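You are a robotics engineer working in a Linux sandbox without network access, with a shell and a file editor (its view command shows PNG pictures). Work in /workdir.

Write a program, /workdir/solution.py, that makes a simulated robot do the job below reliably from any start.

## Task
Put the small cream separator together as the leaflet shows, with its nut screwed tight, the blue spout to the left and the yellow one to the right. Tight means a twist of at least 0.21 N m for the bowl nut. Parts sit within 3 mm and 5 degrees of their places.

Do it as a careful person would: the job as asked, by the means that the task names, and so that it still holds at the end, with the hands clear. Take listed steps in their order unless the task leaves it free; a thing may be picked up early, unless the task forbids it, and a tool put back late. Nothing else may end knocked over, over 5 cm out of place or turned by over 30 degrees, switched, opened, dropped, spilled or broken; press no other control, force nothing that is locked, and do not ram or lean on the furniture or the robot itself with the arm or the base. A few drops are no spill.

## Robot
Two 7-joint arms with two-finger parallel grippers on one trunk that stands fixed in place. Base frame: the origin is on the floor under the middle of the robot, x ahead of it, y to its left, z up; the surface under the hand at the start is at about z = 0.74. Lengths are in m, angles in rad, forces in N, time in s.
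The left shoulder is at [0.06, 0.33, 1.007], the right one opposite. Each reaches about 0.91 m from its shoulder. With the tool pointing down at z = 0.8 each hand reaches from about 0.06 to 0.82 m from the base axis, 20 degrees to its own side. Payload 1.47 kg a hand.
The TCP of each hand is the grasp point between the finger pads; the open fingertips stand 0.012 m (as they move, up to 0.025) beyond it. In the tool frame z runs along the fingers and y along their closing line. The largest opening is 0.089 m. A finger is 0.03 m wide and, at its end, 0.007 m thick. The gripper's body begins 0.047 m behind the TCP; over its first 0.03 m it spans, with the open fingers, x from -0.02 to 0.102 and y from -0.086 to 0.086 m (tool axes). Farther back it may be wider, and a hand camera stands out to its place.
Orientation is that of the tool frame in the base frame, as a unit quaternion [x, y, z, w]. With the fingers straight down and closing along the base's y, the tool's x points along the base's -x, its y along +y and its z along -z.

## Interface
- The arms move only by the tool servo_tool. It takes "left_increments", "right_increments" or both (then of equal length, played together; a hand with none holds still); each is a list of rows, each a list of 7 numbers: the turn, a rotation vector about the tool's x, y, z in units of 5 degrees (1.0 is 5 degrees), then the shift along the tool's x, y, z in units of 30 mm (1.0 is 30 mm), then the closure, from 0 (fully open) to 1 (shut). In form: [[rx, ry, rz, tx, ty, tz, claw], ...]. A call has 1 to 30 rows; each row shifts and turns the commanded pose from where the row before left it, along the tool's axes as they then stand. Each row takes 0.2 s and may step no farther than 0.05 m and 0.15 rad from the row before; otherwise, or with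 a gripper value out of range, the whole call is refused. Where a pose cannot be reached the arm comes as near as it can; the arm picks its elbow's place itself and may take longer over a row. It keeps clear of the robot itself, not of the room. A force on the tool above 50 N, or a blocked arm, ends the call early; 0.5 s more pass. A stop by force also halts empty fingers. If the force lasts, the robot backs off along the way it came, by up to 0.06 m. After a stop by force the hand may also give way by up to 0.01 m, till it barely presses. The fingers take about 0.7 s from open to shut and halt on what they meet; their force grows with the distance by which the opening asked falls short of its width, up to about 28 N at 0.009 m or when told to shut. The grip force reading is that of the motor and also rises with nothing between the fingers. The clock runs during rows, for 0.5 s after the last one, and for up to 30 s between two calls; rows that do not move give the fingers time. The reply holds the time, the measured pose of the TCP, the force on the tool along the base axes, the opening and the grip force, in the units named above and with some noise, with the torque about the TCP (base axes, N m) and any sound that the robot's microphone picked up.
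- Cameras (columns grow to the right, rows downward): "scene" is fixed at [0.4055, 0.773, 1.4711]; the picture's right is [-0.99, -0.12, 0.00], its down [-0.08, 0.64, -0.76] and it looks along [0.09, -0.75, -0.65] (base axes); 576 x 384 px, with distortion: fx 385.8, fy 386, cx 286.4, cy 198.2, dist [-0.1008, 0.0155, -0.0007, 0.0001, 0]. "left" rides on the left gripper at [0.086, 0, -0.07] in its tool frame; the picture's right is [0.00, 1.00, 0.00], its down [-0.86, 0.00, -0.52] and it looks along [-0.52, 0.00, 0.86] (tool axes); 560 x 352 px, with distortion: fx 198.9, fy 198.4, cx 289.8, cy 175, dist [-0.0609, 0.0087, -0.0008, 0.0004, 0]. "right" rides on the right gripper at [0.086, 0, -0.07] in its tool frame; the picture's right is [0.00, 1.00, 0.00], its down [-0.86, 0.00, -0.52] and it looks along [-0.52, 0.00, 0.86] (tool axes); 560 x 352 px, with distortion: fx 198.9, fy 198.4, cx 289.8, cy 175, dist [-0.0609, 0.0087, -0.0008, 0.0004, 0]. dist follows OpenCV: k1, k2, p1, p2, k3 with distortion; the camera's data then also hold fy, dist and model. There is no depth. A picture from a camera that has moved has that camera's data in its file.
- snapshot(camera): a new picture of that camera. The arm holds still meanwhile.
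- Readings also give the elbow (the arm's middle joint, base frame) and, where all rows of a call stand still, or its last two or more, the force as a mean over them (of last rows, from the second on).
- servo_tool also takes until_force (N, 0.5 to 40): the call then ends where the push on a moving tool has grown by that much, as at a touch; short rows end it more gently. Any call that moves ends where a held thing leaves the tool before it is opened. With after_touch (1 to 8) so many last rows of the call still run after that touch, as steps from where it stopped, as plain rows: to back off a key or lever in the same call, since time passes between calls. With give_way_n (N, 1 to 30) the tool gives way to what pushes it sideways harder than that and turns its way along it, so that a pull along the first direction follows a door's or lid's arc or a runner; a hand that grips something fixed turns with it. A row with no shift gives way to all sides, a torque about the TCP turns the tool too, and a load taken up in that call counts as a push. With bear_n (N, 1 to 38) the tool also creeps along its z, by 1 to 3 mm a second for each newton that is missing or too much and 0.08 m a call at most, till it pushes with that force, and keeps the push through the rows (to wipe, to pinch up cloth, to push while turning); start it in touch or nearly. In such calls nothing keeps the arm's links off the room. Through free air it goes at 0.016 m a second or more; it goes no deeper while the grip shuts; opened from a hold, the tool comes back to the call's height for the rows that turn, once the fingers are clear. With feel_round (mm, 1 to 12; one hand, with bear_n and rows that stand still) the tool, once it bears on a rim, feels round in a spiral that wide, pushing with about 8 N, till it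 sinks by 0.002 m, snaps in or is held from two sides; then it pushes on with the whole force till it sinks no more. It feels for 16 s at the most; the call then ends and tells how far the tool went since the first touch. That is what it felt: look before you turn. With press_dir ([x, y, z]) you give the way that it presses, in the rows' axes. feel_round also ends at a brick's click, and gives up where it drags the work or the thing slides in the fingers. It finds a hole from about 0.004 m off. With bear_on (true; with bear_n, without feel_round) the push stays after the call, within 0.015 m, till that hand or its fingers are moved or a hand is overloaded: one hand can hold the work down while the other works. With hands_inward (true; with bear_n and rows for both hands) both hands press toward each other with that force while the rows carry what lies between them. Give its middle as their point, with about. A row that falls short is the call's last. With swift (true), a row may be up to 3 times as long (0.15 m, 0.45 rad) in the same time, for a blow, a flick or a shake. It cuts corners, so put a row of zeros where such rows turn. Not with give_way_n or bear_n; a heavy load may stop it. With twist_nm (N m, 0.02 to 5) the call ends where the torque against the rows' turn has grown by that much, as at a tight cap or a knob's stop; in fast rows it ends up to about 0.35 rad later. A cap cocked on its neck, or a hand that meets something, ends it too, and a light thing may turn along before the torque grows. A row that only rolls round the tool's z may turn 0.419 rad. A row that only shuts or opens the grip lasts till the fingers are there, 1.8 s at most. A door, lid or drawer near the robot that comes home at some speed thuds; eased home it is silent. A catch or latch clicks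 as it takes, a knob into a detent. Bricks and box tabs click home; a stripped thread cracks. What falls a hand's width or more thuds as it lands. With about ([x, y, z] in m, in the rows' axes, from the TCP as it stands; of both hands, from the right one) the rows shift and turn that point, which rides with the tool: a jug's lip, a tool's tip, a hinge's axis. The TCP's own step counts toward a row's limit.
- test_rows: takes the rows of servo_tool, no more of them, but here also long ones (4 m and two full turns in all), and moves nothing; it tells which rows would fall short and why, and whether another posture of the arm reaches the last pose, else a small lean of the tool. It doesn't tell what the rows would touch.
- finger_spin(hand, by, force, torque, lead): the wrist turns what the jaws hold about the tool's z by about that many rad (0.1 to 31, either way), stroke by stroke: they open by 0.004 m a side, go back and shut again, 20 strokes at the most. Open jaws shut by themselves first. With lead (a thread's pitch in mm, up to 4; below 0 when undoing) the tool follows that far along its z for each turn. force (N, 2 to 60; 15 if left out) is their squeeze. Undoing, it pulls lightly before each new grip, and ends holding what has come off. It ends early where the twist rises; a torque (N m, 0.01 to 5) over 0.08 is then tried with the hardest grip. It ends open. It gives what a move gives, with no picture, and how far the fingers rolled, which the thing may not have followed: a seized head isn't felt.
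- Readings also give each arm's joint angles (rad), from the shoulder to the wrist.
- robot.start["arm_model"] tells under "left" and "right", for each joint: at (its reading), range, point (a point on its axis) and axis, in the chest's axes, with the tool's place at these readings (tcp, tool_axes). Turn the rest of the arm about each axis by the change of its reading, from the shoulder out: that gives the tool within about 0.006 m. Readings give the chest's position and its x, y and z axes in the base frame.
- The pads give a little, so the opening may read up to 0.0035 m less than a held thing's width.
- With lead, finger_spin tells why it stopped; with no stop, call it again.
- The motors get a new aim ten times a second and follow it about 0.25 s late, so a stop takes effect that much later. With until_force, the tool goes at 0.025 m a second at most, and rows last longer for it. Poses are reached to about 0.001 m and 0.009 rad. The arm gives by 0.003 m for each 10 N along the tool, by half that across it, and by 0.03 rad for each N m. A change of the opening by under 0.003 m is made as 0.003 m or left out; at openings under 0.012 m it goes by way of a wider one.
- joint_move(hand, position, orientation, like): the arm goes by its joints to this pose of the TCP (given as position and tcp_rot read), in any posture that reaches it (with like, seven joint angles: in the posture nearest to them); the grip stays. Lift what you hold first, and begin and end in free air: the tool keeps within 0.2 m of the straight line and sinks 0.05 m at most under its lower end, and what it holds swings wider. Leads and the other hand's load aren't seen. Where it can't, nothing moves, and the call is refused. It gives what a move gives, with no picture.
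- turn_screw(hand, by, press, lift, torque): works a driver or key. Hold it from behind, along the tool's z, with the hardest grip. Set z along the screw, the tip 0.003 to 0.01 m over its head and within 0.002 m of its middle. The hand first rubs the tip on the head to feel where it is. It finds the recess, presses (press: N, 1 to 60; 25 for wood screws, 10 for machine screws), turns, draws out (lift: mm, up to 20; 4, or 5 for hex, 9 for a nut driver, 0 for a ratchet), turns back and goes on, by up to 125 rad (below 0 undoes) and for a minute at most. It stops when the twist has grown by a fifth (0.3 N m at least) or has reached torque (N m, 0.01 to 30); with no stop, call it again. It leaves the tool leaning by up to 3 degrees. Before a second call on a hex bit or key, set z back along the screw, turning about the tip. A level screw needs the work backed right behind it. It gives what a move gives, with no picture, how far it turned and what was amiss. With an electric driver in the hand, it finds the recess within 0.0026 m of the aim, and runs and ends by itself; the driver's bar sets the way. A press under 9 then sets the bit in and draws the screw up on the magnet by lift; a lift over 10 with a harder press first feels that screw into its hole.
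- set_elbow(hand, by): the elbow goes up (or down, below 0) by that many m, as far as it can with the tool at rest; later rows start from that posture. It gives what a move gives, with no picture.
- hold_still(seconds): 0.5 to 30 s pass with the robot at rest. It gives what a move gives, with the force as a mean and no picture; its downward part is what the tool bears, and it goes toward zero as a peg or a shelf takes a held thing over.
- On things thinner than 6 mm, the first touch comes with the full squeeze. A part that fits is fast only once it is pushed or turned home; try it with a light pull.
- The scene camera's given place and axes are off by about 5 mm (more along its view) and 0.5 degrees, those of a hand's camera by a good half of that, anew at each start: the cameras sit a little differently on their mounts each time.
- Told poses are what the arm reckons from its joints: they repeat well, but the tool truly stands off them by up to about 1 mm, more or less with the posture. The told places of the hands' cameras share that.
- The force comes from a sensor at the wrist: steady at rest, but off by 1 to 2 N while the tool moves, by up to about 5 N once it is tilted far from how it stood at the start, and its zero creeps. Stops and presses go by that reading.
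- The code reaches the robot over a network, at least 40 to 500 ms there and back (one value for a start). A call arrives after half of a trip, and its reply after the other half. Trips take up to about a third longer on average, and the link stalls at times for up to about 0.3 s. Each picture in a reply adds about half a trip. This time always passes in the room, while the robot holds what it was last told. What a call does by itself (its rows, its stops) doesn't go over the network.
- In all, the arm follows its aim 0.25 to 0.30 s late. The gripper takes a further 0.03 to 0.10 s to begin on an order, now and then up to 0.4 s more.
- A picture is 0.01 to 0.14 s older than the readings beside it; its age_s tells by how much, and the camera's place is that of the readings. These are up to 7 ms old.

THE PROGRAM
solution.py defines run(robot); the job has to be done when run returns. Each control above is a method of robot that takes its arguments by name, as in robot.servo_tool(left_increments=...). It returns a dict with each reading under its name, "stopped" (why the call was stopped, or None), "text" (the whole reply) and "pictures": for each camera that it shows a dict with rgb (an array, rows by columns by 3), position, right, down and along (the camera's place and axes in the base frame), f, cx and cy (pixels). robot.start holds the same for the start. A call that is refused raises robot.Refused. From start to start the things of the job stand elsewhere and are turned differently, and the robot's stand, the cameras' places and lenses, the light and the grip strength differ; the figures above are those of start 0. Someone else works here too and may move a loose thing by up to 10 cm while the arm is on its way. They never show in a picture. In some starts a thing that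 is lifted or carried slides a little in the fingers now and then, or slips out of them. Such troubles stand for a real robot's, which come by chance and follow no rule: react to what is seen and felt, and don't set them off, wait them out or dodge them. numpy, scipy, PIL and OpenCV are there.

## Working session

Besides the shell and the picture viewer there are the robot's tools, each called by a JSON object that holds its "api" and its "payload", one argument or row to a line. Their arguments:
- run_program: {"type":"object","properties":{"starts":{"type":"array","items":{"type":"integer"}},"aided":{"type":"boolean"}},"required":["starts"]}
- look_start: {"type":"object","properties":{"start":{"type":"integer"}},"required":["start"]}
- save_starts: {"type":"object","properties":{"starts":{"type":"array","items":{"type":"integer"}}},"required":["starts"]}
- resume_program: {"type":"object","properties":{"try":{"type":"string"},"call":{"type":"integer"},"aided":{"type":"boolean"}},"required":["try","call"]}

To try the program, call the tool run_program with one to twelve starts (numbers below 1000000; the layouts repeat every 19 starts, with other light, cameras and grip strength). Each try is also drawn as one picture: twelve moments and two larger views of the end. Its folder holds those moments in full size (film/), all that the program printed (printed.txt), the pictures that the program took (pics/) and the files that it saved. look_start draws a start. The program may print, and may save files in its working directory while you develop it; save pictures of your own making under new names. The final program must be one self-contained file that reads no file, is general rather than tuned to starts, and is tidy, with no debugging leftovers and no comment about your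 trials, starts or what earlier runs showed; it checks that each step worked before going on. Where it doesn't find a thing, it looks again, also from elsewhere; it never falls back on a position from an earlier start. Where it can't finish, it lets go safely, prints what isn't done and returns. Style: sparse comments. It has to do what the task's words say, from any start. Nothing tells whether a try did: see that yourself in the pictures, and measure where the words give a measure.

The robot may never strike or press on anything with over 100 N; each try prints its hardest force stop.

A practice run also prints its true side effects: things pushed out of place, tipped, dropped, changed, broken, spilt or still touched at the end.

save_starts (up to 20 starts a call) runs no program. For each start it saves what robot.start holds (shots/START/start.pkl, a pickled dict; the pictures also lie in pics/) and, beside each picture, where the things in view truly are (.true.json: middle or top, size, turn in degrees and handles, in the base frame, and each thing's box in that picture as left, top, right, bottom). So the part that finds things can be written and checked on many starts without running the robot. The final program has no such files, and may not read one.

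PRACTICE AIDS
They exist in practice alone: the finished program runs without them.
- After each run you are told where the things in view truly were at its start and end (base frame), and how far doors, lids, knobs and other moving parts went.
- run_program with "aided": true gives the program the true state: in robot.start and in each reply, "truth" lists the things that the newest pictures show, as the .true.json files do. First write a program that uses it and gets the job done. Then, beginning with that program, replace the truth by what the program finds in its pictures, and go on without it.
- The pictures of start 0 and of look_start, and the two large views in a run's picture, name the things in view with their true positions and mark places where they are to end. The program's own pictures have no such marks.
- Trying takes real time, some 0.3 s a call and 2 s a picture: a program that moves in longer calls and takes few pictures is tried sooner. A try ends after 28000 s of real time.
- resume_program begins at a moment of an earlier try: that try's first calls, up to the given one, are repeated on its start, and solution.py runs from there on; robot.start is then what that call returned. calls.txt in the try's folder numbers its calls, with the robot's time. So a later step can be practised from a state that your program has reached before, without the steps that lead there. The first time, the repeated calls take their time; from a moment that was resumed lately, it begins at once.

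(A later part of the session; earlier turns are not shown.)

View /workdir/v/l0.png

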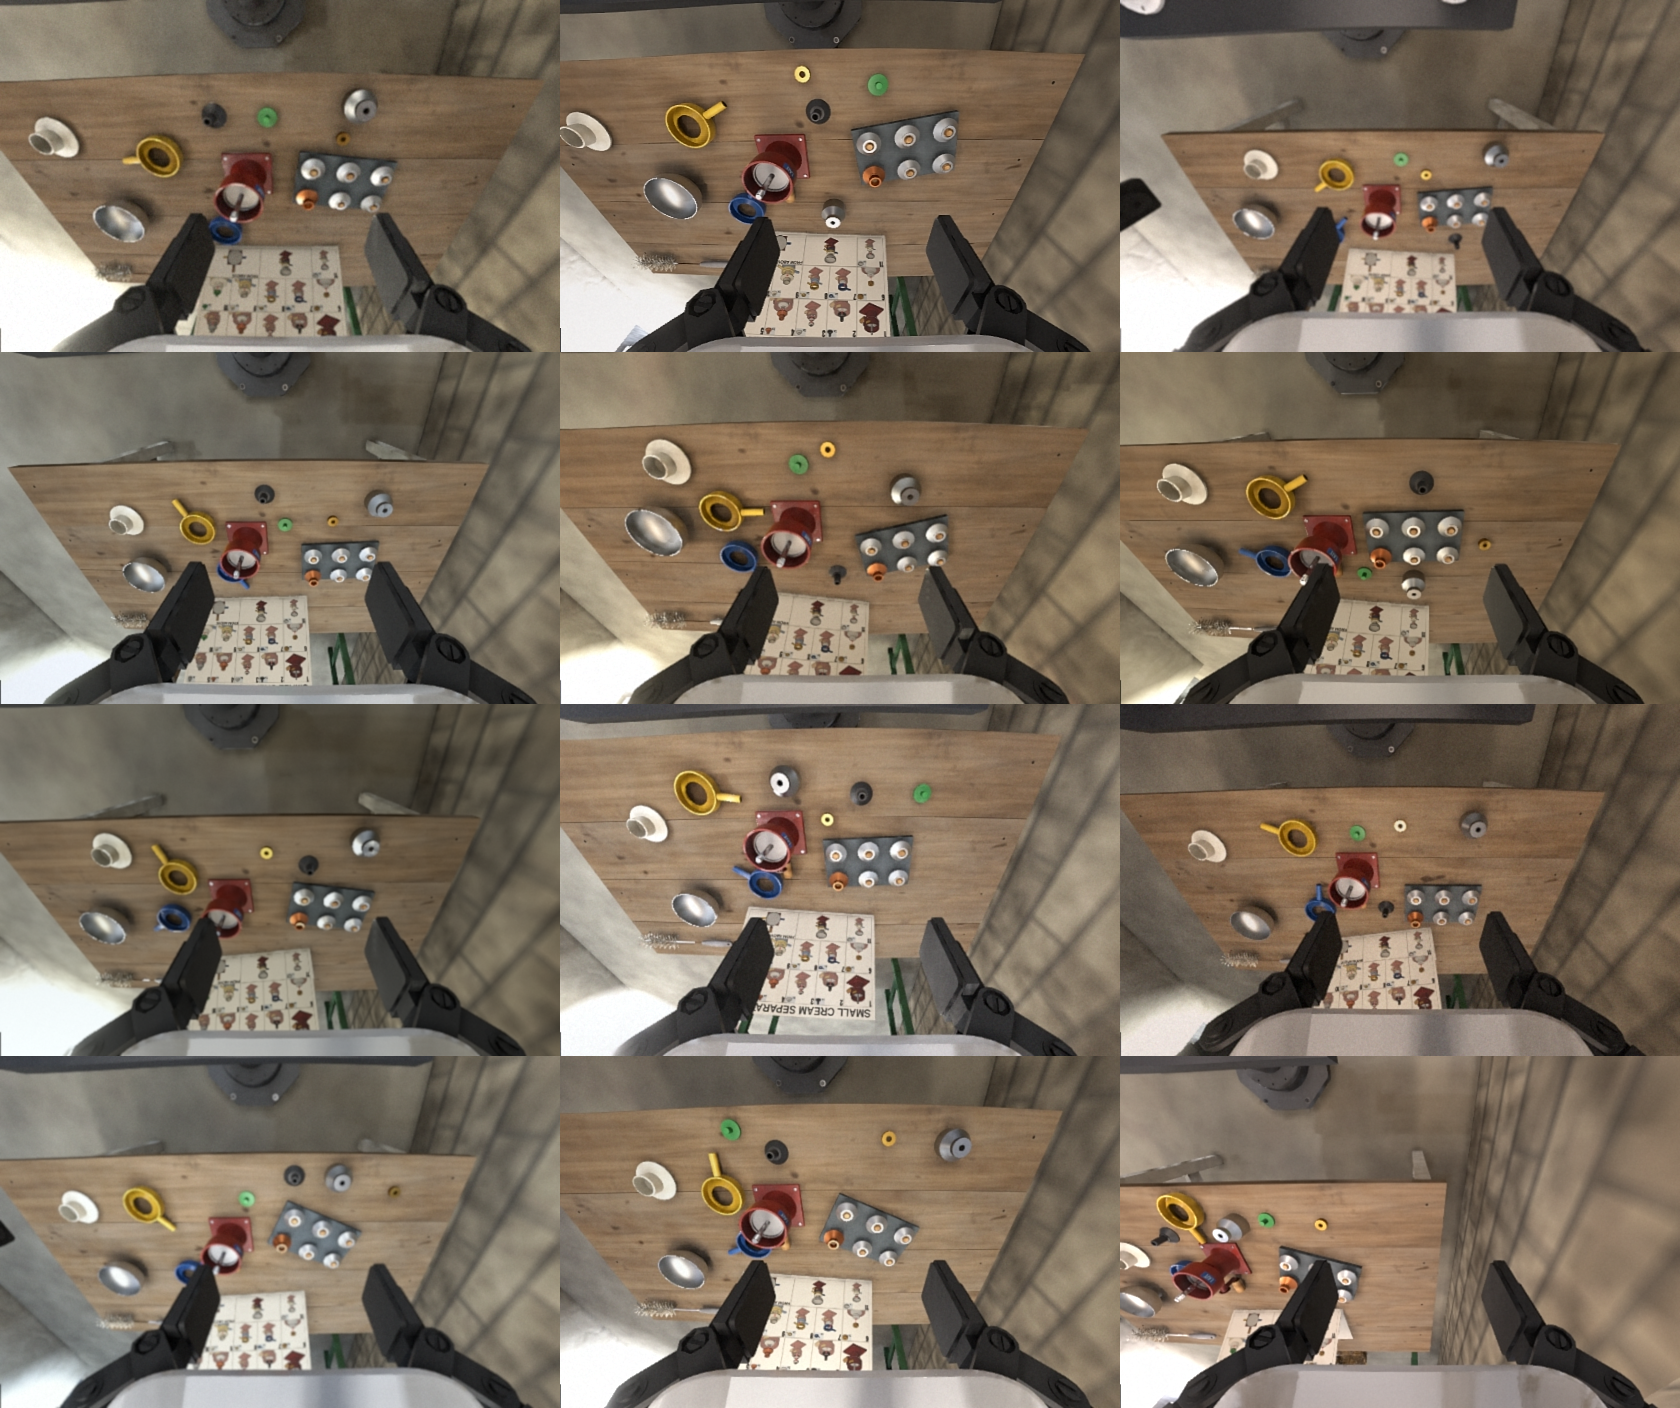

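```bash
cd /workdir; mkdir -p dev; cat > dev/lib.py <<'EOF'
import numpy as np, cv2, pickle
from scipy.spatial.transform import Rotation as Rot
DOWN = np.array([[-1.,0,0],[0,1,0],[0,0,-1]])
def Rz(a): return Rot.from_rotvec([0,0,a]).as_matrix()
def Ry(a): return Rot.from_rotvec([0,a,0]).as_matrix()
def Rx(a): return Rot.from_rotvec([a,0,0]).as_matrix()
class Bot:
    def __init__(s, robot):
        s.r=robot; s.last=robot.start; s.claw={h:1-min(1,s.last[h+'_grip_width']/0.0889) for h in('left','right')}; s.shots=[]
    def pose(s,h):
        return np.array(s.last[h+'_position']), Rot.from_quat(s.last[h+'_tcp_rot']).as_matrix()
    def rows(s,h,p,R,step=0.04,rstep=0.13,claw=None,p0=None,R0=None):
        if p0 is None: p0,R0=s.pose(h)
        if R is None: R=R0
        if claw is not None: s.claw[h]=claw
        rv=Rot.from_matrix(R0.T@R).as_rotvec()
        n=max(1,int(np.ceil(max(np.linalg.norm(p-p0)/step,np.linalg.norm(rv)/rstep))))
        out=[];Rc=R0
        for i in range(n):
            out.append([*(rv/n/np.radians(5)),*(Rc.T@(p-p0)/n/0.03),s.claw[h]])
            Rc=Rc@Rot.from_rotvec(rv/n).as_matrix()
        return [[float(x) for x in r] for r in out]
    def servo(s,h,rows,**k):
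        for i in range(0,len(rows),30):
            s.last=s.r.servo_tool(**{h+'_increments':rows[i:i+30]},**k)
        return s.last
    def move(s,h,p,R=None,step=0.04,claw=None,**k):
        p=np.array(p,float)
        r=s.servo(h,s.rows(h,p,R,step,claw=claw),**k)
        q,Q=s.pose(h)
        print('move',h,np.round(p,4),'err mm',np.round((q-p)*1e3,1),'rot',None if R is None else round(np.degrees(Rot.from_matrix(Q.T@R).magnitude()),2),r['stopped'],'F',r[h+'_force'],'w',r[h+'_grip_width'],'t',r['clock'],list(r.get('pictures',{})))
        return r
    def snap(s,c,tag=''):
        r=s.r.snapshot(camera=c); s.shots.append((tag,c,r)); return r['pictures'][c]
    def dump(s):
        pickle.dump(s.shots,open('shots.pkl','wb'))
def cam_pose(campos, target, yaw=0):
    d=np.array(target,float)-campos; 
    az=np.arctan2(d[1],d[0]) if yaw is None else yaw
    hz=d[0]*np.cos(az)+d[1]*np.sin(az)
    pitch=np.arctan2(hz,-d[2])-np.radians(31.2)
    R=Rz(az)@Ry(-pitch)@DOWN
    return np.array(campos)-R@np.array([0.086,0,-0.07]),R
EOF
cat > dev/e1.py <<'EOF'
def run(robot):
    b=Bot(robot)
    print([m for m in dir(robot) if not m.startswith('_')])
    b.move('right',[0.33,-0.35,1.1],DOWN)
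    print(b.last['text'])
    R=Ry(-np.radians(45))@DOWN
    for y,z,x in [(0.2,1.08,0.72),(0.12,1.08,0.72),(0.03,1.08,0.72),(-0.03,1.08,0.72),(-0.03,1.0,0.70),(0.05,1.0,0.70),(0.14,1.0,0.70),(0.2,1.0,0.70)]:
        b.move('left',np.array([x,y,z])-np.array([0,0,0.0]),Ry(-np.radians(25))@DOWN)
        b.snap('left','leaf')
    b.dump()
EOF
cat dev/lib.py dev/e1.py > solution.py
python3 - <<'EOF'
import json,numpy as np,cv2
c=json.load(open('/workdir/start0/pics/000_scene.json'))
def ray(c,uv):
    K=np.array([[c['f'],0,c['cx']],[0,c['fy'],c['cy']],[0,0,1]])
    x=cv2.undistortPoints(np.array([[uv]],float),K,np.array(c['dist']))[0,0]
    return x[0]*np.array(c['right'])+x[1]*np.array(c['down'])+np.array(c['along'])
for uv,z in [((138,294),.74),((195,181),.74),((33,198),.99),((129,101),.99),((273,180),.9),((273,180),.92)]:
    d=ray(c,uv);p=np.array(c['position']);print(p+d*(z-p[2])/d[2])
EOF
```

```text
[0.80742333 0.30179687 0.74      ]
[ 0.80123526 -0.12333166  0.74      ]
[0.97990679 0.2759552  0.99      ]
[ 0.96557532 -0.14954258  0.99      ]
[0.52765036 0.0461604  0.9       ]
[0.52337264 0.07161442 0.92      ]
```

```bash
cd /workdir; cat > dev/e1.py <<'EOF'
def run(robot):
    b=Bot(robot)
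    print([m for m in dir(robot) if not m.startswith('_')])
    b.move('right',[0.33,-0.35,1.1],DOWN)
    print(b.last['text'])
    for y,z,x,tz in [(0.22,1.04,0.73,0.92),(0.09,1.04,0.73,0.92),(-0.04,1.04,0.73,0.92),(-0.04,0.97,0.70,0.82),(0.09,0.97,0.70,0.82),(0.22,0.97,0.70,0.82)]:
        p,R=cam_pose(np.array([x,y,z]),[0.805+(tz-0.74)*0.466,y,tz])
        b.move('left',p,R)
        b.snap('left','leaf')
    b.move('left',[0.6,0.2,1.05],DOWN)
    for p in [[0.52,0.05,1.0],[0.52,0.05,0.96],[0.55,0.05,0.96],[0.48,0.05,0.96],[0.587,0.198,0.9],[0.587,0.198,0.84],[0.502,0.208,0.82],[0.434,0.273,0.85],[0.36,0.295,0.85],[0.387,0.105,0.85],[0.384,-0.011,0.85]]:
        b.move('left',p,DOWN)
        b.snap('left','top')
    b.move('left',[0.35,0.3,1.1],DOWN)
    for p in [[0.425,-0.406,0.85],[0.476,-0.178,0.84],[0.652,-0.307,0.87],[0.709,-0.063,0.87]]:
        b.move('right',np.array(p)+[0,0,0.08],DOWN)
        b.move('right',p,DOWN)
        b.snap('right','top')
        b.move('right',np.array(p)+[0,0,0.08],DOWN)
    b.dump()
EOF
cat dev/lib.py dev/e1.py > solution.py
```

```text
(no output)
```

{"api": "run_program", "payload": {
  "starts": [0],
  "aided": true
}}

```text
start 0: the program ran to its end; ended at 68 s after 53 calls; force stops 0; side effects: none; picture: runs/003_start0/film.png
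truly, at the start (base frame, m): disc carrier middle [0.384, -0.011, 0.763], turned -21.0 degrees; cone disc middle [0.522, 0.377, 0.776], turned -97.0 degrees; cone disc middle [0.512, 0.292, 0.776], turned -97.0 degrees; cone disc middle [0.502, 0.208, 0.776], turned -97.0 degrees; cone disc middle [0.606, 0.367, 0.776], turned -97.0 degrees; cone disc middle [0.596, 0.282, 0.776], turned -97.0 degrees; necked disc middle [0.587, 0.198, 0.783], turned -97.0 degrees; bowl hood middle [0.36, 0.295, 0.771], turned -88.0 degrees; milk spout middle [0.709, -0.063, 0.754], turned -108.0 degrees; cream spout middle [0.476, -0.178, 0.754], turned -82.0 degrees; float chamber middle [0.425, -0.406, 0.763], turned -71.0 degrees; milk float middle [0.387, 0.105, 0.753], turned -28.0 degrees; milk tank middle [0.652, -0.307, 0.772], turned -116.0 degrees; bowl nut middle [0.434, 0.273, 0.746], turned 84.0 degrees; drying board middle [0.554, 0.287, 0.764], turned -97.0 degrees; small separator crank middle [0.615, 0.05, 0.771], turned to 0.0 degrees (shut 0.0, open 360.0)
truly, at the end (base frame, m): disc carrier middle [0.384, -0.011, 0.763], turned -21.0 degrees; cone disc middle [0.522, 0.377, 0.776], turned -97.0 degrees; cone disc middle [0.512, 0.292, 0.776], turned -97.0 degrees; cone disc middle [0.502, 0.208, 0.776], turned -97.0 degrees; cone disc middle [0.606, 0.367, 0.776], turned -97.0 degrees; cone disc middle [0.596, 0.282, 0.776], turned -97.0 degrees; necked disc middle [0.587, 0.198, 0.783], turned -97.0 degrees; bowl hood middle [0.36, 0.295, 0.771], turned -88.0 degrees; milk spout middle [0.709, -0.063, 0.754], turned -108.0 degrees; cream spout middle [0.476, -0.178, 0.754], turned -82.0 degrees; float chamber middle [0.425, -0.406, 0.763], turned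 -71.0 degrees; milk float middle [0.387, 0.105, 0.753], turned -28.0 degrees; milk tank middle [0.652, -0.307, 0.772], turned -116.0 degrees; bowl nut middle [0.434, 0.273, 0.746], turned 84.0 degrees; small separator crank middle [0.615, 0.05, 0.771], turned to 0.0 degrees (shut 0.0, open 360.0); leaflet middle [0.897, 0.098, 0.873], turned -91.0 degrees
truly, parts that move: small separator crank turns from 0 (shut) to 360 (open) degrees: 0 at the start, 0 to 0 on the way, 0 at the end
.3 []
move left [0.52 0.05 0.96] err mm [-0.3  0.7 -0.6] rot 0.34 None F [0.0, 0.1, -0.2] w 0.0889 t 22.2 []
move left [0.55 0.05 0.96] err mm [ 1.1  0.  -0.7] rot 0.62 None F [0.2, -0.3, -0.2] w 0.0889 t 23.9 []
move left [0.48 0.05 0.96] err mm [-1.1 -0.4 -0.3] rot 0.28 None F [-0.2, -0.2, 0.5] w 0.0889 t 25.8 []
move left [0.587 0.198 0.9  ] err mm [0.2 0.2 0.4] rot 0.26 None F [0.1, -0.2, 0.2] w 0.0889 t 28.2 []
move left [0.587 0.198 0.84 ] err mm [ 0.4 -0.8  0. ] rot 0.58 None F [0.1, -0.2, 0.1] w 0.0889 t 30.7 []
move left [0.502 0.208 0.82 ] err mm [-0.7 -0.2  0.3] rot 0.43 None F [-0.3, -0.8, 0.1] w 0.0889 t 32.6 []
move left [0.434 0.273 0.85 ] err mm [ 1.2  1.7 -0.3] rot 0.43 None F [0.2, -0.3, 0.1] w 0.0889 t 35.4 []
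move left [0.36  0.295 0.85 ] err mm [-0.5  0.   0.2] rot 0.6 None F [-0.1, -0.3, 0.0] w 0.0889 t 37.1 []
move left [0.387 0.105 0.85 ] err mm [ 0.5  0.5 -0.3] rot 0.41 None F [0.1, 0.1, -0.3] w 0.0889 t 40.3 []
move left [ 0.384 -0.011  0.85 ] err mm [-0.7  0.2  0.1] rot 0.34 None F [-0.2, 0.0, -0.4] w 0.0889 t 42.3 []
move left [0.35 0.3  1.1 ] err mm [ 1.7 -2.  -0.1] rot 0.11 None F [-0.4, 0.1, 0.1] w 0.0889 t 46.6 []
move right [ 0.425 -0.406  0.93 ] err mm [-0.5  0.  -1. ] rot 0.26 None F [0.0, 0.1, -0.1] w 0.0889 t 48.6 []
move right [ 0.425 -0.406  0.85 ] err mm [-0.6  0.   0.6] rot 0.36 None F [-0.1, -0.1, 0.0] w 0.0889 t 49.9 []
move right [ 0.425 -0.406  0.93 ] err mm [ 0.  -0.2  0.1] rot 0.34 None F [-0.2, -0.2, -0.3] w 0.0889 t 51.6 []
move right [ 0.476 -0.178  0.92 ] err mm [ 1.1 -0.4  0.7] rot 0.62 None F [-0.1, -0.3, 0.2] w 0.0889 t 53.7 []
move right [ 0.476 -0.178  0.84 ] err mm [-0.1  1.3 -0.5] rot 0.46 None F [0.3, 0.1, -0.1] w 0.0889 t 55.1 []
move right [ 0.476 -0.178  0.92 ] err mm [-0.6 -0.8 -0.6] rot 0.53 None F [-0.1, 0.2, -0.2] w 0.0889 t 57.1 []
move right [ 0.652 -0.307  0.95 ] err mm [-0.5  0.2 -0.9] rot 0.36 None F [0.0, 0.2, -0.2] w 0.0889 t 59.2 []
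move right [ 0.652 -0.307  0.87 ] err mm [ 1.2 -0.4  1.1] rot 0.2 None F [-0.1, 0.2, 0.2] w 0.0889 t 60.4 []
move right [ 0.652 -0.307  0.95 ] err mm [-0.6 -0.3 -0.7] rot 0.34 None F [0.1, 0.1, 0.1] w 0.0889 t 62.3 []
move right [ 0.709 -0.063  0.95 ] err mm [ -9.1 -33.2   0.3] rot 0.16 None F [0.2, -0.7, -0.3] w 0.0889 t 65.0 []
move right [ 0.709 -0.063  0.87 ] err mm [ -6.3 -20.4  45.9] rot 0.26 None F [-0.2, 0.0, -0.1] w 0.0889 t 66.2 []
move right [ 0.709 -0.063  0.95 ] err mm [ -6.4 -19.2 -31. ] rot 0.28 None F [-0.1, -0.2, -0.2] w 0.0889 t 67.7 []
```

```bash
cd /workdir; ls runs/003_start0 runs/003_start0/pics; head -50 runs/003_start0/printed.txt; head -10 runs/003_start0/calls.txt; python3 -c "
import pickle,cv2,numpy as np
s=pickle.load(open('runs/003_start0/shots.pkl','rb'))
print(s[0][2].keys(), s[0][2]['truth'])
ims=[cv2.rotate(r['pictures'][c]['rgb'][...,::-1],cv2.ROTATE_180) for t,c,r in s]
def grid(l,n): 
    l=l+[l[0]*0]*(-len(l)%n)
    return np.vstack([np.hstack(l[i:i+n]) for i in range(0,len(l),n)])
cv2.imwrite('v/a.png',grid(ims[:6],3))
cv2.imwrite('v/b.png',grid(ims[6:],3))
"
```

```text
runs/003_start0:
calls.txt
film
film.png
pics
printed.txt
shots.pkl
solution.py

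runs/003_start0/pics:
000_left.json
000_left.png
000_right.json
000_right.png
000_scene.json
000_scene.png
004_left.json
004_left.png
006_left.json
006_left.png
008_left.json
008_left.png
010_left.json
010_left.png
013_left.json
013_left.png
015_left.json
015_left.png
019_left.json
019_left.png
021_left.json
021_left.png
024_left.json
024_left.png
026_left.json
026_left.png
028_left.json
028_left.png
031_left.json
031_left.png
033_left.json
033_left.png
035_left.json
035_left.png
038_left.json
038_left.png
040_left.json
040_left.png
043_left.json
043_left.png
048_right.json
048_right.png
053_right.json
053_right.png
058_right.json
058_right.png
063_right.json
063_right.png
['Refused', 'start']
move right [ 0.33 -0.35  1.1 ] err mm [ 0.3  0.  -0.9] rot 0.16 None F [0.0, 0.0, 0.0] w 0.0889 t 1.9 []
clock: 1.9
left_position: [0.3605, 0.1528, 1.1058]
left_tcp_rot: [0.0, 1.0, 0.0, 0.0]
left_force: [0.1, 0.1, -0.2]
left_ft_torque: [-0.02, 0.02, 0.0]
left_grip_width: 0.0889
left_gripper_force: 0.0
left_joint angles: [1.227, -0.51, -0.506, 2.049, -0.239, 1.548, -2.361]
left_elbow: [0.0489, 0.4361, 1.2851]
right_position: [0.3303, -0.35, 1.0991]
right_tcp_rot: [0.001, 1.0, 0.001, 0.0]
right_force: [0.0, 0.0, 0.0]
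right_ft_torque: [-0.02, 0.0, 0.0]
right_grip_width: 0.0889
right_gripper_force: 0.0
right_joint angles: [1.018, -0.96, -0.588, 2.218, -0.48, 1.768, -2.59]
right_elbow: [-0.0279, -0.5281, 1.2111]
right joints allow a turn about the tool's z of: [6.283, -1.571]
chest position: [0.0001, 0.0002, 1.007]
chest axes: [[1.0, -0.0001, 0.0], [0.0001, 1.0, 0.0], [0.0, 0.0, 1.0]]
move left [0.8358 0.22   1.0068] err mm [-7.6 -0.6  0.6] rot 0.35 None F [-0.2, 0.3, -0.1] w 0.0889 t 5.8 []
move left [0.8358 0.09   1.0068] err mm [ -8.9 118.9   0.5] rot 0.33 None F [-0.2, 0.4, -0.4] w 0.0889 t 7.3 []
move left [ 0.8358 -0.04    1.0068] err mm [-10.5 237.3  -1.5] rot 0.33 None F [0.2, 0.4, -0.5] w 0.0889 t 8.8 []
move left [ 0.7989 -0.04    0.9199] err mm [ 24.  224.6  81.1] rot 8.92 None F [-0.1, 0.1, -0.4] w 0.0889 t 10.4 []
move left [0.7989 0.09   0.9199] err mm [15.  70.9 59.3] rot 6.47 None F [-0.1, 0.3, -0.7] w 0.0889 t 12.2 []
move left [0.7989 0.22   0.9199] err mm [0.8 0.9 1.1] rot 0.28 None F [0.3, 0.1, -0.2] w 0.0889 t 14.2 []
move left [0.6  0.2  1.05] err mm [ 0.   0.3 -1.3] rot 0.28 None F [-0.3, 0.0, -0.1] w 0.0889 t 17.6 []
move left [0.52 0.05 1.  ] err mm [ 0.7 -0.7  1.7] rot 0.43 None F [0.2, 0.2, 0.1] w 0.0889 t 20.3 []
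move left [0.52 0.05 0.96] err mm [-0.3  0.7 -0.6] rot 0.34 None F [0.0, 0.1, -0.2] w 0.0889 t 22.2 []
move left [0.55 0.05 0.96] err mm [ 1.1  0.  -0.7] rot 0.62 None F [0.2, -0.3, -0.2] w 0.0889 t 23.9 []
move left [0.48 0.05 0.96] err mm [-1.1 -0.4 -0.3] rot 0.28 None F [-0.2, -0.2, 0.5] w 0.0889 t 25.8 []
move left [0.587 0.198 0.9  ] err mm [0.2 0.2 0.4] rot 0.26 None F [0.1, -0.2, 0.2] w 0.0889 t 28.2 []
move left [0.587 0.198 0.84 ] err mm [ 0.4 -0.8  0. ] rot 0.58 None F [0.1, -0.2, 0.1] w 0.0889 t 30.7 []
move left [0.502 0.208 0.82 ] err mm [-0.7 -0.2  0.3] rot 0.43 None F [-0.3, -0.8, 0.1] w 0.0889 t 32.6 []
move left [0.434 0.273 0.85 ] err mm [ 1.2  1.7 -0.3] rot 0.43 None F [0.2, -0.3, 0.1] w 0.0889 t 35.4 []
move left [0.36  0.295 0.85 ] err mm [-0.5  0.   0.2] rot 0.6 None F [-0.1, -0.3, 0.0] w 0.0889 t 37.1 []
move left [0.387 0.105 0.85 ] err mm [ 0.5  0.5 -0.3] rot 0.41 None F [0.1, 0.1, -0.3] w 0.0889 t 40.3 []
move left [ 0.384 -0.011  0.85 ] err mm [-0.7  0.2  0.1] rot 0.34 None F [-0.2, 0.0, -0.4] w 0.0889 t 42.3 []
move left [0.35 0.3  1.1 ] err mm [ 1.7 -2.  -0.1] rot 0.11 None F [-0.4, 0.1, 0.1] w 0.0889 t 46.6 []
move right [ 0.425 -0.406  0.93 ] err mm [-0.5  0.  -1. ] rot 0.26 None F [0.0, 0.1, -0.1] w 0.0889 t 48.6 []
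move right [ 0.425 -0.406  0.85 ] err mm [-0.6  0.   0.6] rot 0.36 None F [-0.1, -0.1, 0.0] w 0.0889 t 49.9 []
move right [ 0.425 -0.406  0.93 ] err mm [ 0.  -0.2  0.1] rot 0.34 None F [-0.2, -0.2, -0.3] w 0.0889 t 51.6 []
move right [ 0.476 -0.178  0.92 ] err mm [ 1.1 -0.4  0.7] rot 0.62 None F [-0.1, -0.3, 0.2] w 0.0889 t 53.7 []
move right [ 0.476 -0.178  0.84 ] err mm [-0.1  1.3 -0.5] rot 0.46 None F [0.3, 0.1, -0.1] w 0.0889 t 55.1 []
move right [ 0.476 -0.178  0.92 ] err mm [-0.6 -0.8 -0.6] rot 0.53 None F [-0.1, 0.2, -0.2] w 0.0889 t 57.1 []
move right [ 0.652 -0.307  0.95 ] err mm [-0.5  0.2 -0.9] rot 0.36 None F [0.0, 0.2, -0.2] w 0.0889 t 59.2 []
move right [ 0.652 -0.307  0.87 ] err mm [ 1.2 -0.4  1.1] rot 0.2 None F [-0.1, 0.2, 0.2] w 0.0889 t 60.4 []
move right [ 0.652 -0.307  0.95 ] err mm [-0.6 -0.3 -0.7] rot 0.34 None F [0.1, 0.1, 0.1] w 0.0889 t 62.3 []
1 1.9 s servo_tool
2 5.8 s servo_tool
3 6.1 s snapshot
4 7.3 s servo_tool
5 7.6 s snapshot
6 8.8 s servo_tool
7 9.2 s snapshot
8 10.4 s servo_tool
9 10.7 s snapshot
10 12.2 s servo_tool
dict_keys(['stopped', 'text', 'taken', 'truth', 'pictures']) [{'name': 'disc carrier', 'centre': [0.384, -0.011, 0.763], 'size': [0.055, 0.055, 0.046], 'yaw': -21.0, 'tilt': 0, 'foot_top_z': [0.74, 0.786]}, {'name': 'cone disc', 'centre': [0.522, 0.377, 0.776], 'size': [0.055, 0.055, 0.016], 'yaw': -97.0, 'tilt': 0, 'foot_top_z': [0.767, 0.784]}, {'name': 'cone disc', 'centre': [0.512, 0.292, 0.776], 'size': [0.055, 0.055, 0.016], 'yaw': -97.0, 'tilt': 0, 'foot_top_z': [0.767, 0.784]}, {'name': 'cone disc', 'centre': [0.502, 0.208, 0.776], 'size': [0.055, 0.055, 0.016], 'yaw': -97.0, 'tilt': 0, 'foot_top_z': [0.767, 0.784]}, {'name': 'cone disc', 'centre': [0.606, 0.367, 0.776], 'size': [0.055, 0.055, 0.016], 'yaw': -97.0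, 'tilt': 0, 'foot_top_z': [0.767, 0.784]}, {'name': 'cone disc', 'centre': [0.596, 0.282, 0.776], 'size': [0.055, 0.055, 0.016], 'yaw': -97.0, 'tilt': 0, 'foot_top_z': [0.767, 0.784]}, {'name': 'necked disc', 'centre': [0.587, 0.198, 0.783], 'size': [0.055, 0.055, 0.031], 'yaw': -97.0, 'tilt': 0, 'foot_top_z': [0.767, 0.798]}, {'name': 'bowl hood', 'centre': [0.36, 0.295, 0.771], 'size': [0.066, 0.064, 0.062], 'yaw': -88.0, 'tilt': 0, 'foot_top_z': [0.74, 0.802]}, {'name': 'milk spout', 'centre': [0.709, -0.063, 0.754], 'size': [0.15, 0.098, 0.028], 'yaw': -108.0, 'tilt': 0, 'foot_top_z': [0.74, 0.768]}, {'name': 'cream spout', 'centre': [0.476, -0.178, 0.754], 'size': [0.15, 0.098, 0.028], 'yaw': -82.0, 'tilt': 0, 'foot_top_z': [0.74, 0.768]}, {'name': 'float chamber', 'centre': [0.425, -0.406, 0.763], 'size': [0.098, 0.098, 0.046], 'yaw': -71.0, 'tilt': 0, 'foot_top_z': [0.74, 0.786]}, {'name': 'milk float', 'centre': [0.387, 0.105, 0.753], 'size': [0.042, 0.042, 0.026], 'yaw': -28.0, 'tilt': 0, 'foot_top_z': [0.74, 0.766]}, {'name': 'milk tank', 'centre': [0.652, -0.307, 0.772], 'size': [0.132, 0.129, 0.064], 'yaw': -116.0, 'tilt': 0, 'foot_top_z': [0.74, 0.804]}, {'name': 'bowl nut', 'centre': [0.434, 0.273, 0.746], 'size': [0.03, 0.03, 0.013], 'yaw': 84.0, 'tilt': 0, 'foot_top_z': [0.74, 0.753]}, {'name': 'leaflet', 'centre': [0.897, 0.098, 0.873], 'size': [0.42, 0.193, 0.265], 'yaw': -91.0, 'tilt': 0, 'foot_top_z': [0.74, 1.005]}, {'name': 'small separator crank', 'centre': [0.615, 0.05, 0.771], 'handles': [[0.636, 0.05, 0.756]], 'moves': 'turns', 'axis': [-1.0, 0.0, 0.0], 'pivot': [0.567, 0.05, 0.8], 'now': 0.0, 'shut_open': [0.0, 360.0]}]
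```

View /workdir/v/a.png

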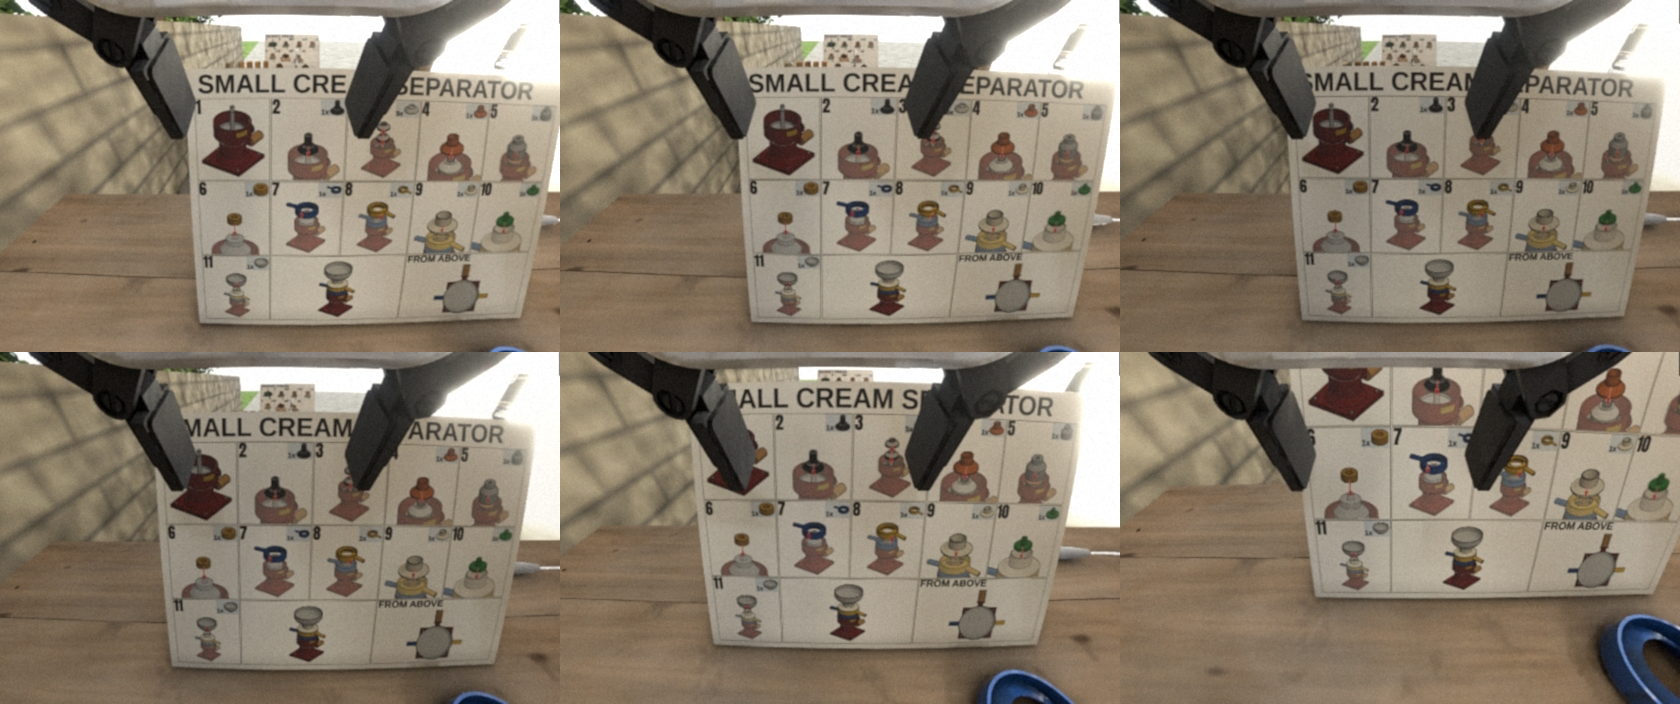

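View /workdir/v/b.png

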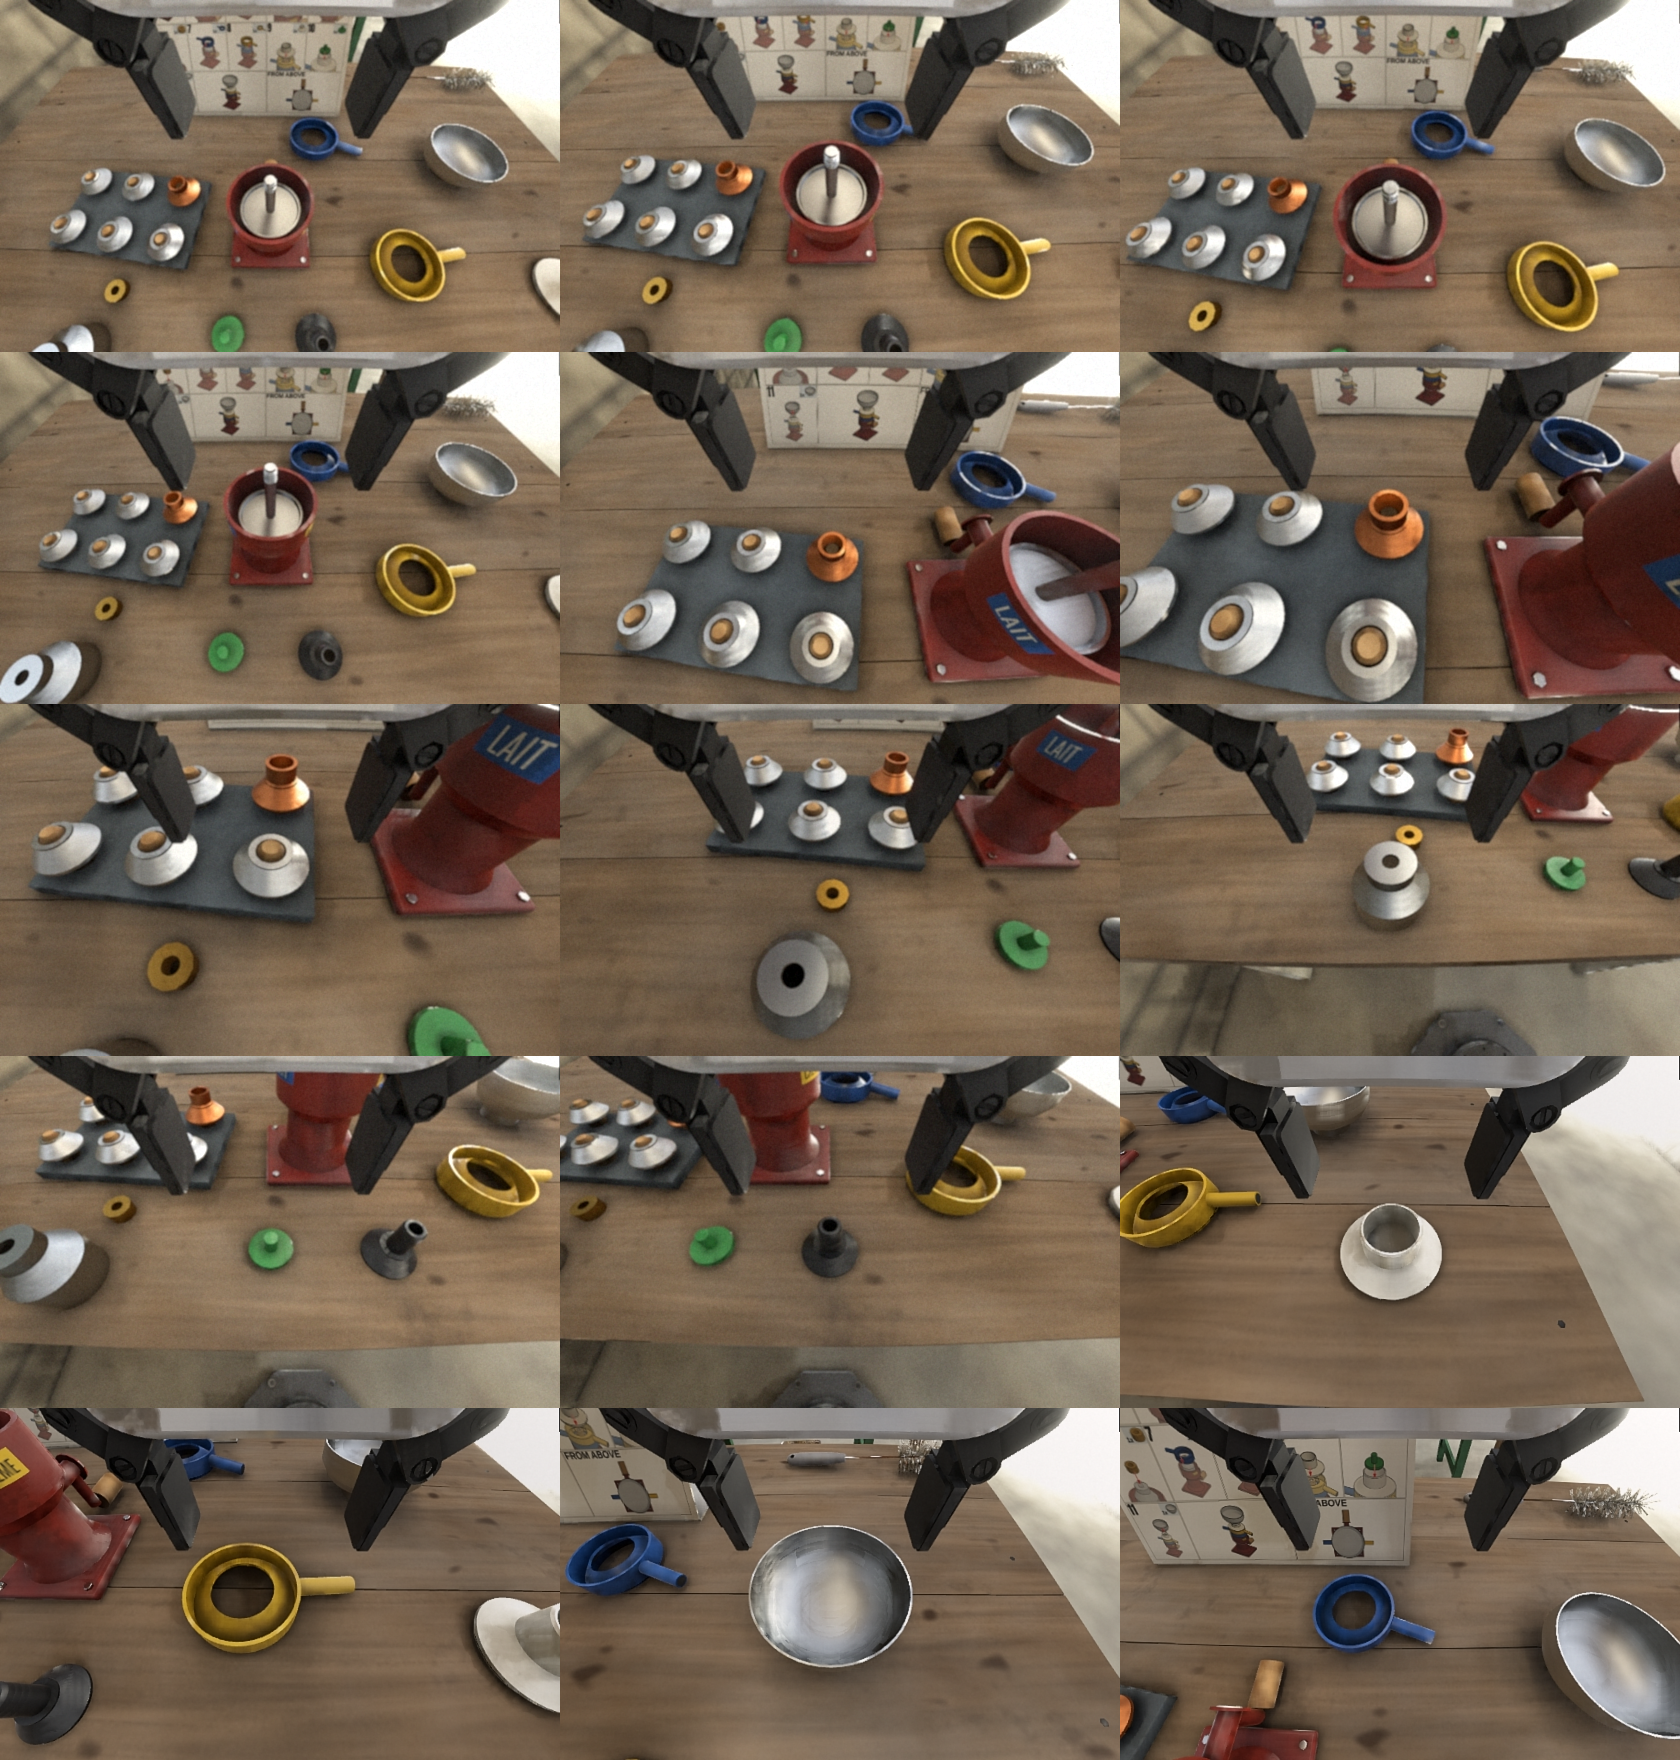

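```bash
cd /workdir; python3 -c "
import pickle,cv2,numpy as np
s=pickle.load(open('runs/003_start0/shots.pkl','rb'))
ims=[cv2.rotate(r['pictures'][c]['rgb'][...,::-1],cv2.ROTATE_180) for t,c,r in s]
def crop(i,x,y,w=130,k=4): return cv2.resize(ims[i][y-w//2:y+w//2,x-w//2:x+w//2],(520,520),interpolation=cv2.INTER_CUBIC)
l=[crop(8,271,220),crop(9,271,160,110),crop(12,271,120,170),crop(15,390,185,100),crop(14,271,180,110),crop(12,172,262,80)]
cv2.imwrite('v/a.png',np.vstack([np.hstack(l[:3]),np.hstack(l[3:])]))
"; python3 -c "import torch" ; pip list 2>/dev/null | head -40; which gcc g++ clang
```

```text
Traceback (most recent call last):
  File "<string>", line 1, in <module>
    import torch
ModuleNotFoundError: No module named 'torch'
which: no gcc in (/usr/local/sbin:/usr/local/bin:/usr/sbin:/usr/bin:/sbin:/bin)
which: no g++ in (/usr/local/sbin:/usr/local/bin:/usr/sbin:/usr/bin:/sbin:/bin)
which: no clang in (/usr/local/sbin:/usr/local/bin:/usr/sbin:/usr/bin:/sbin:/bin)
```

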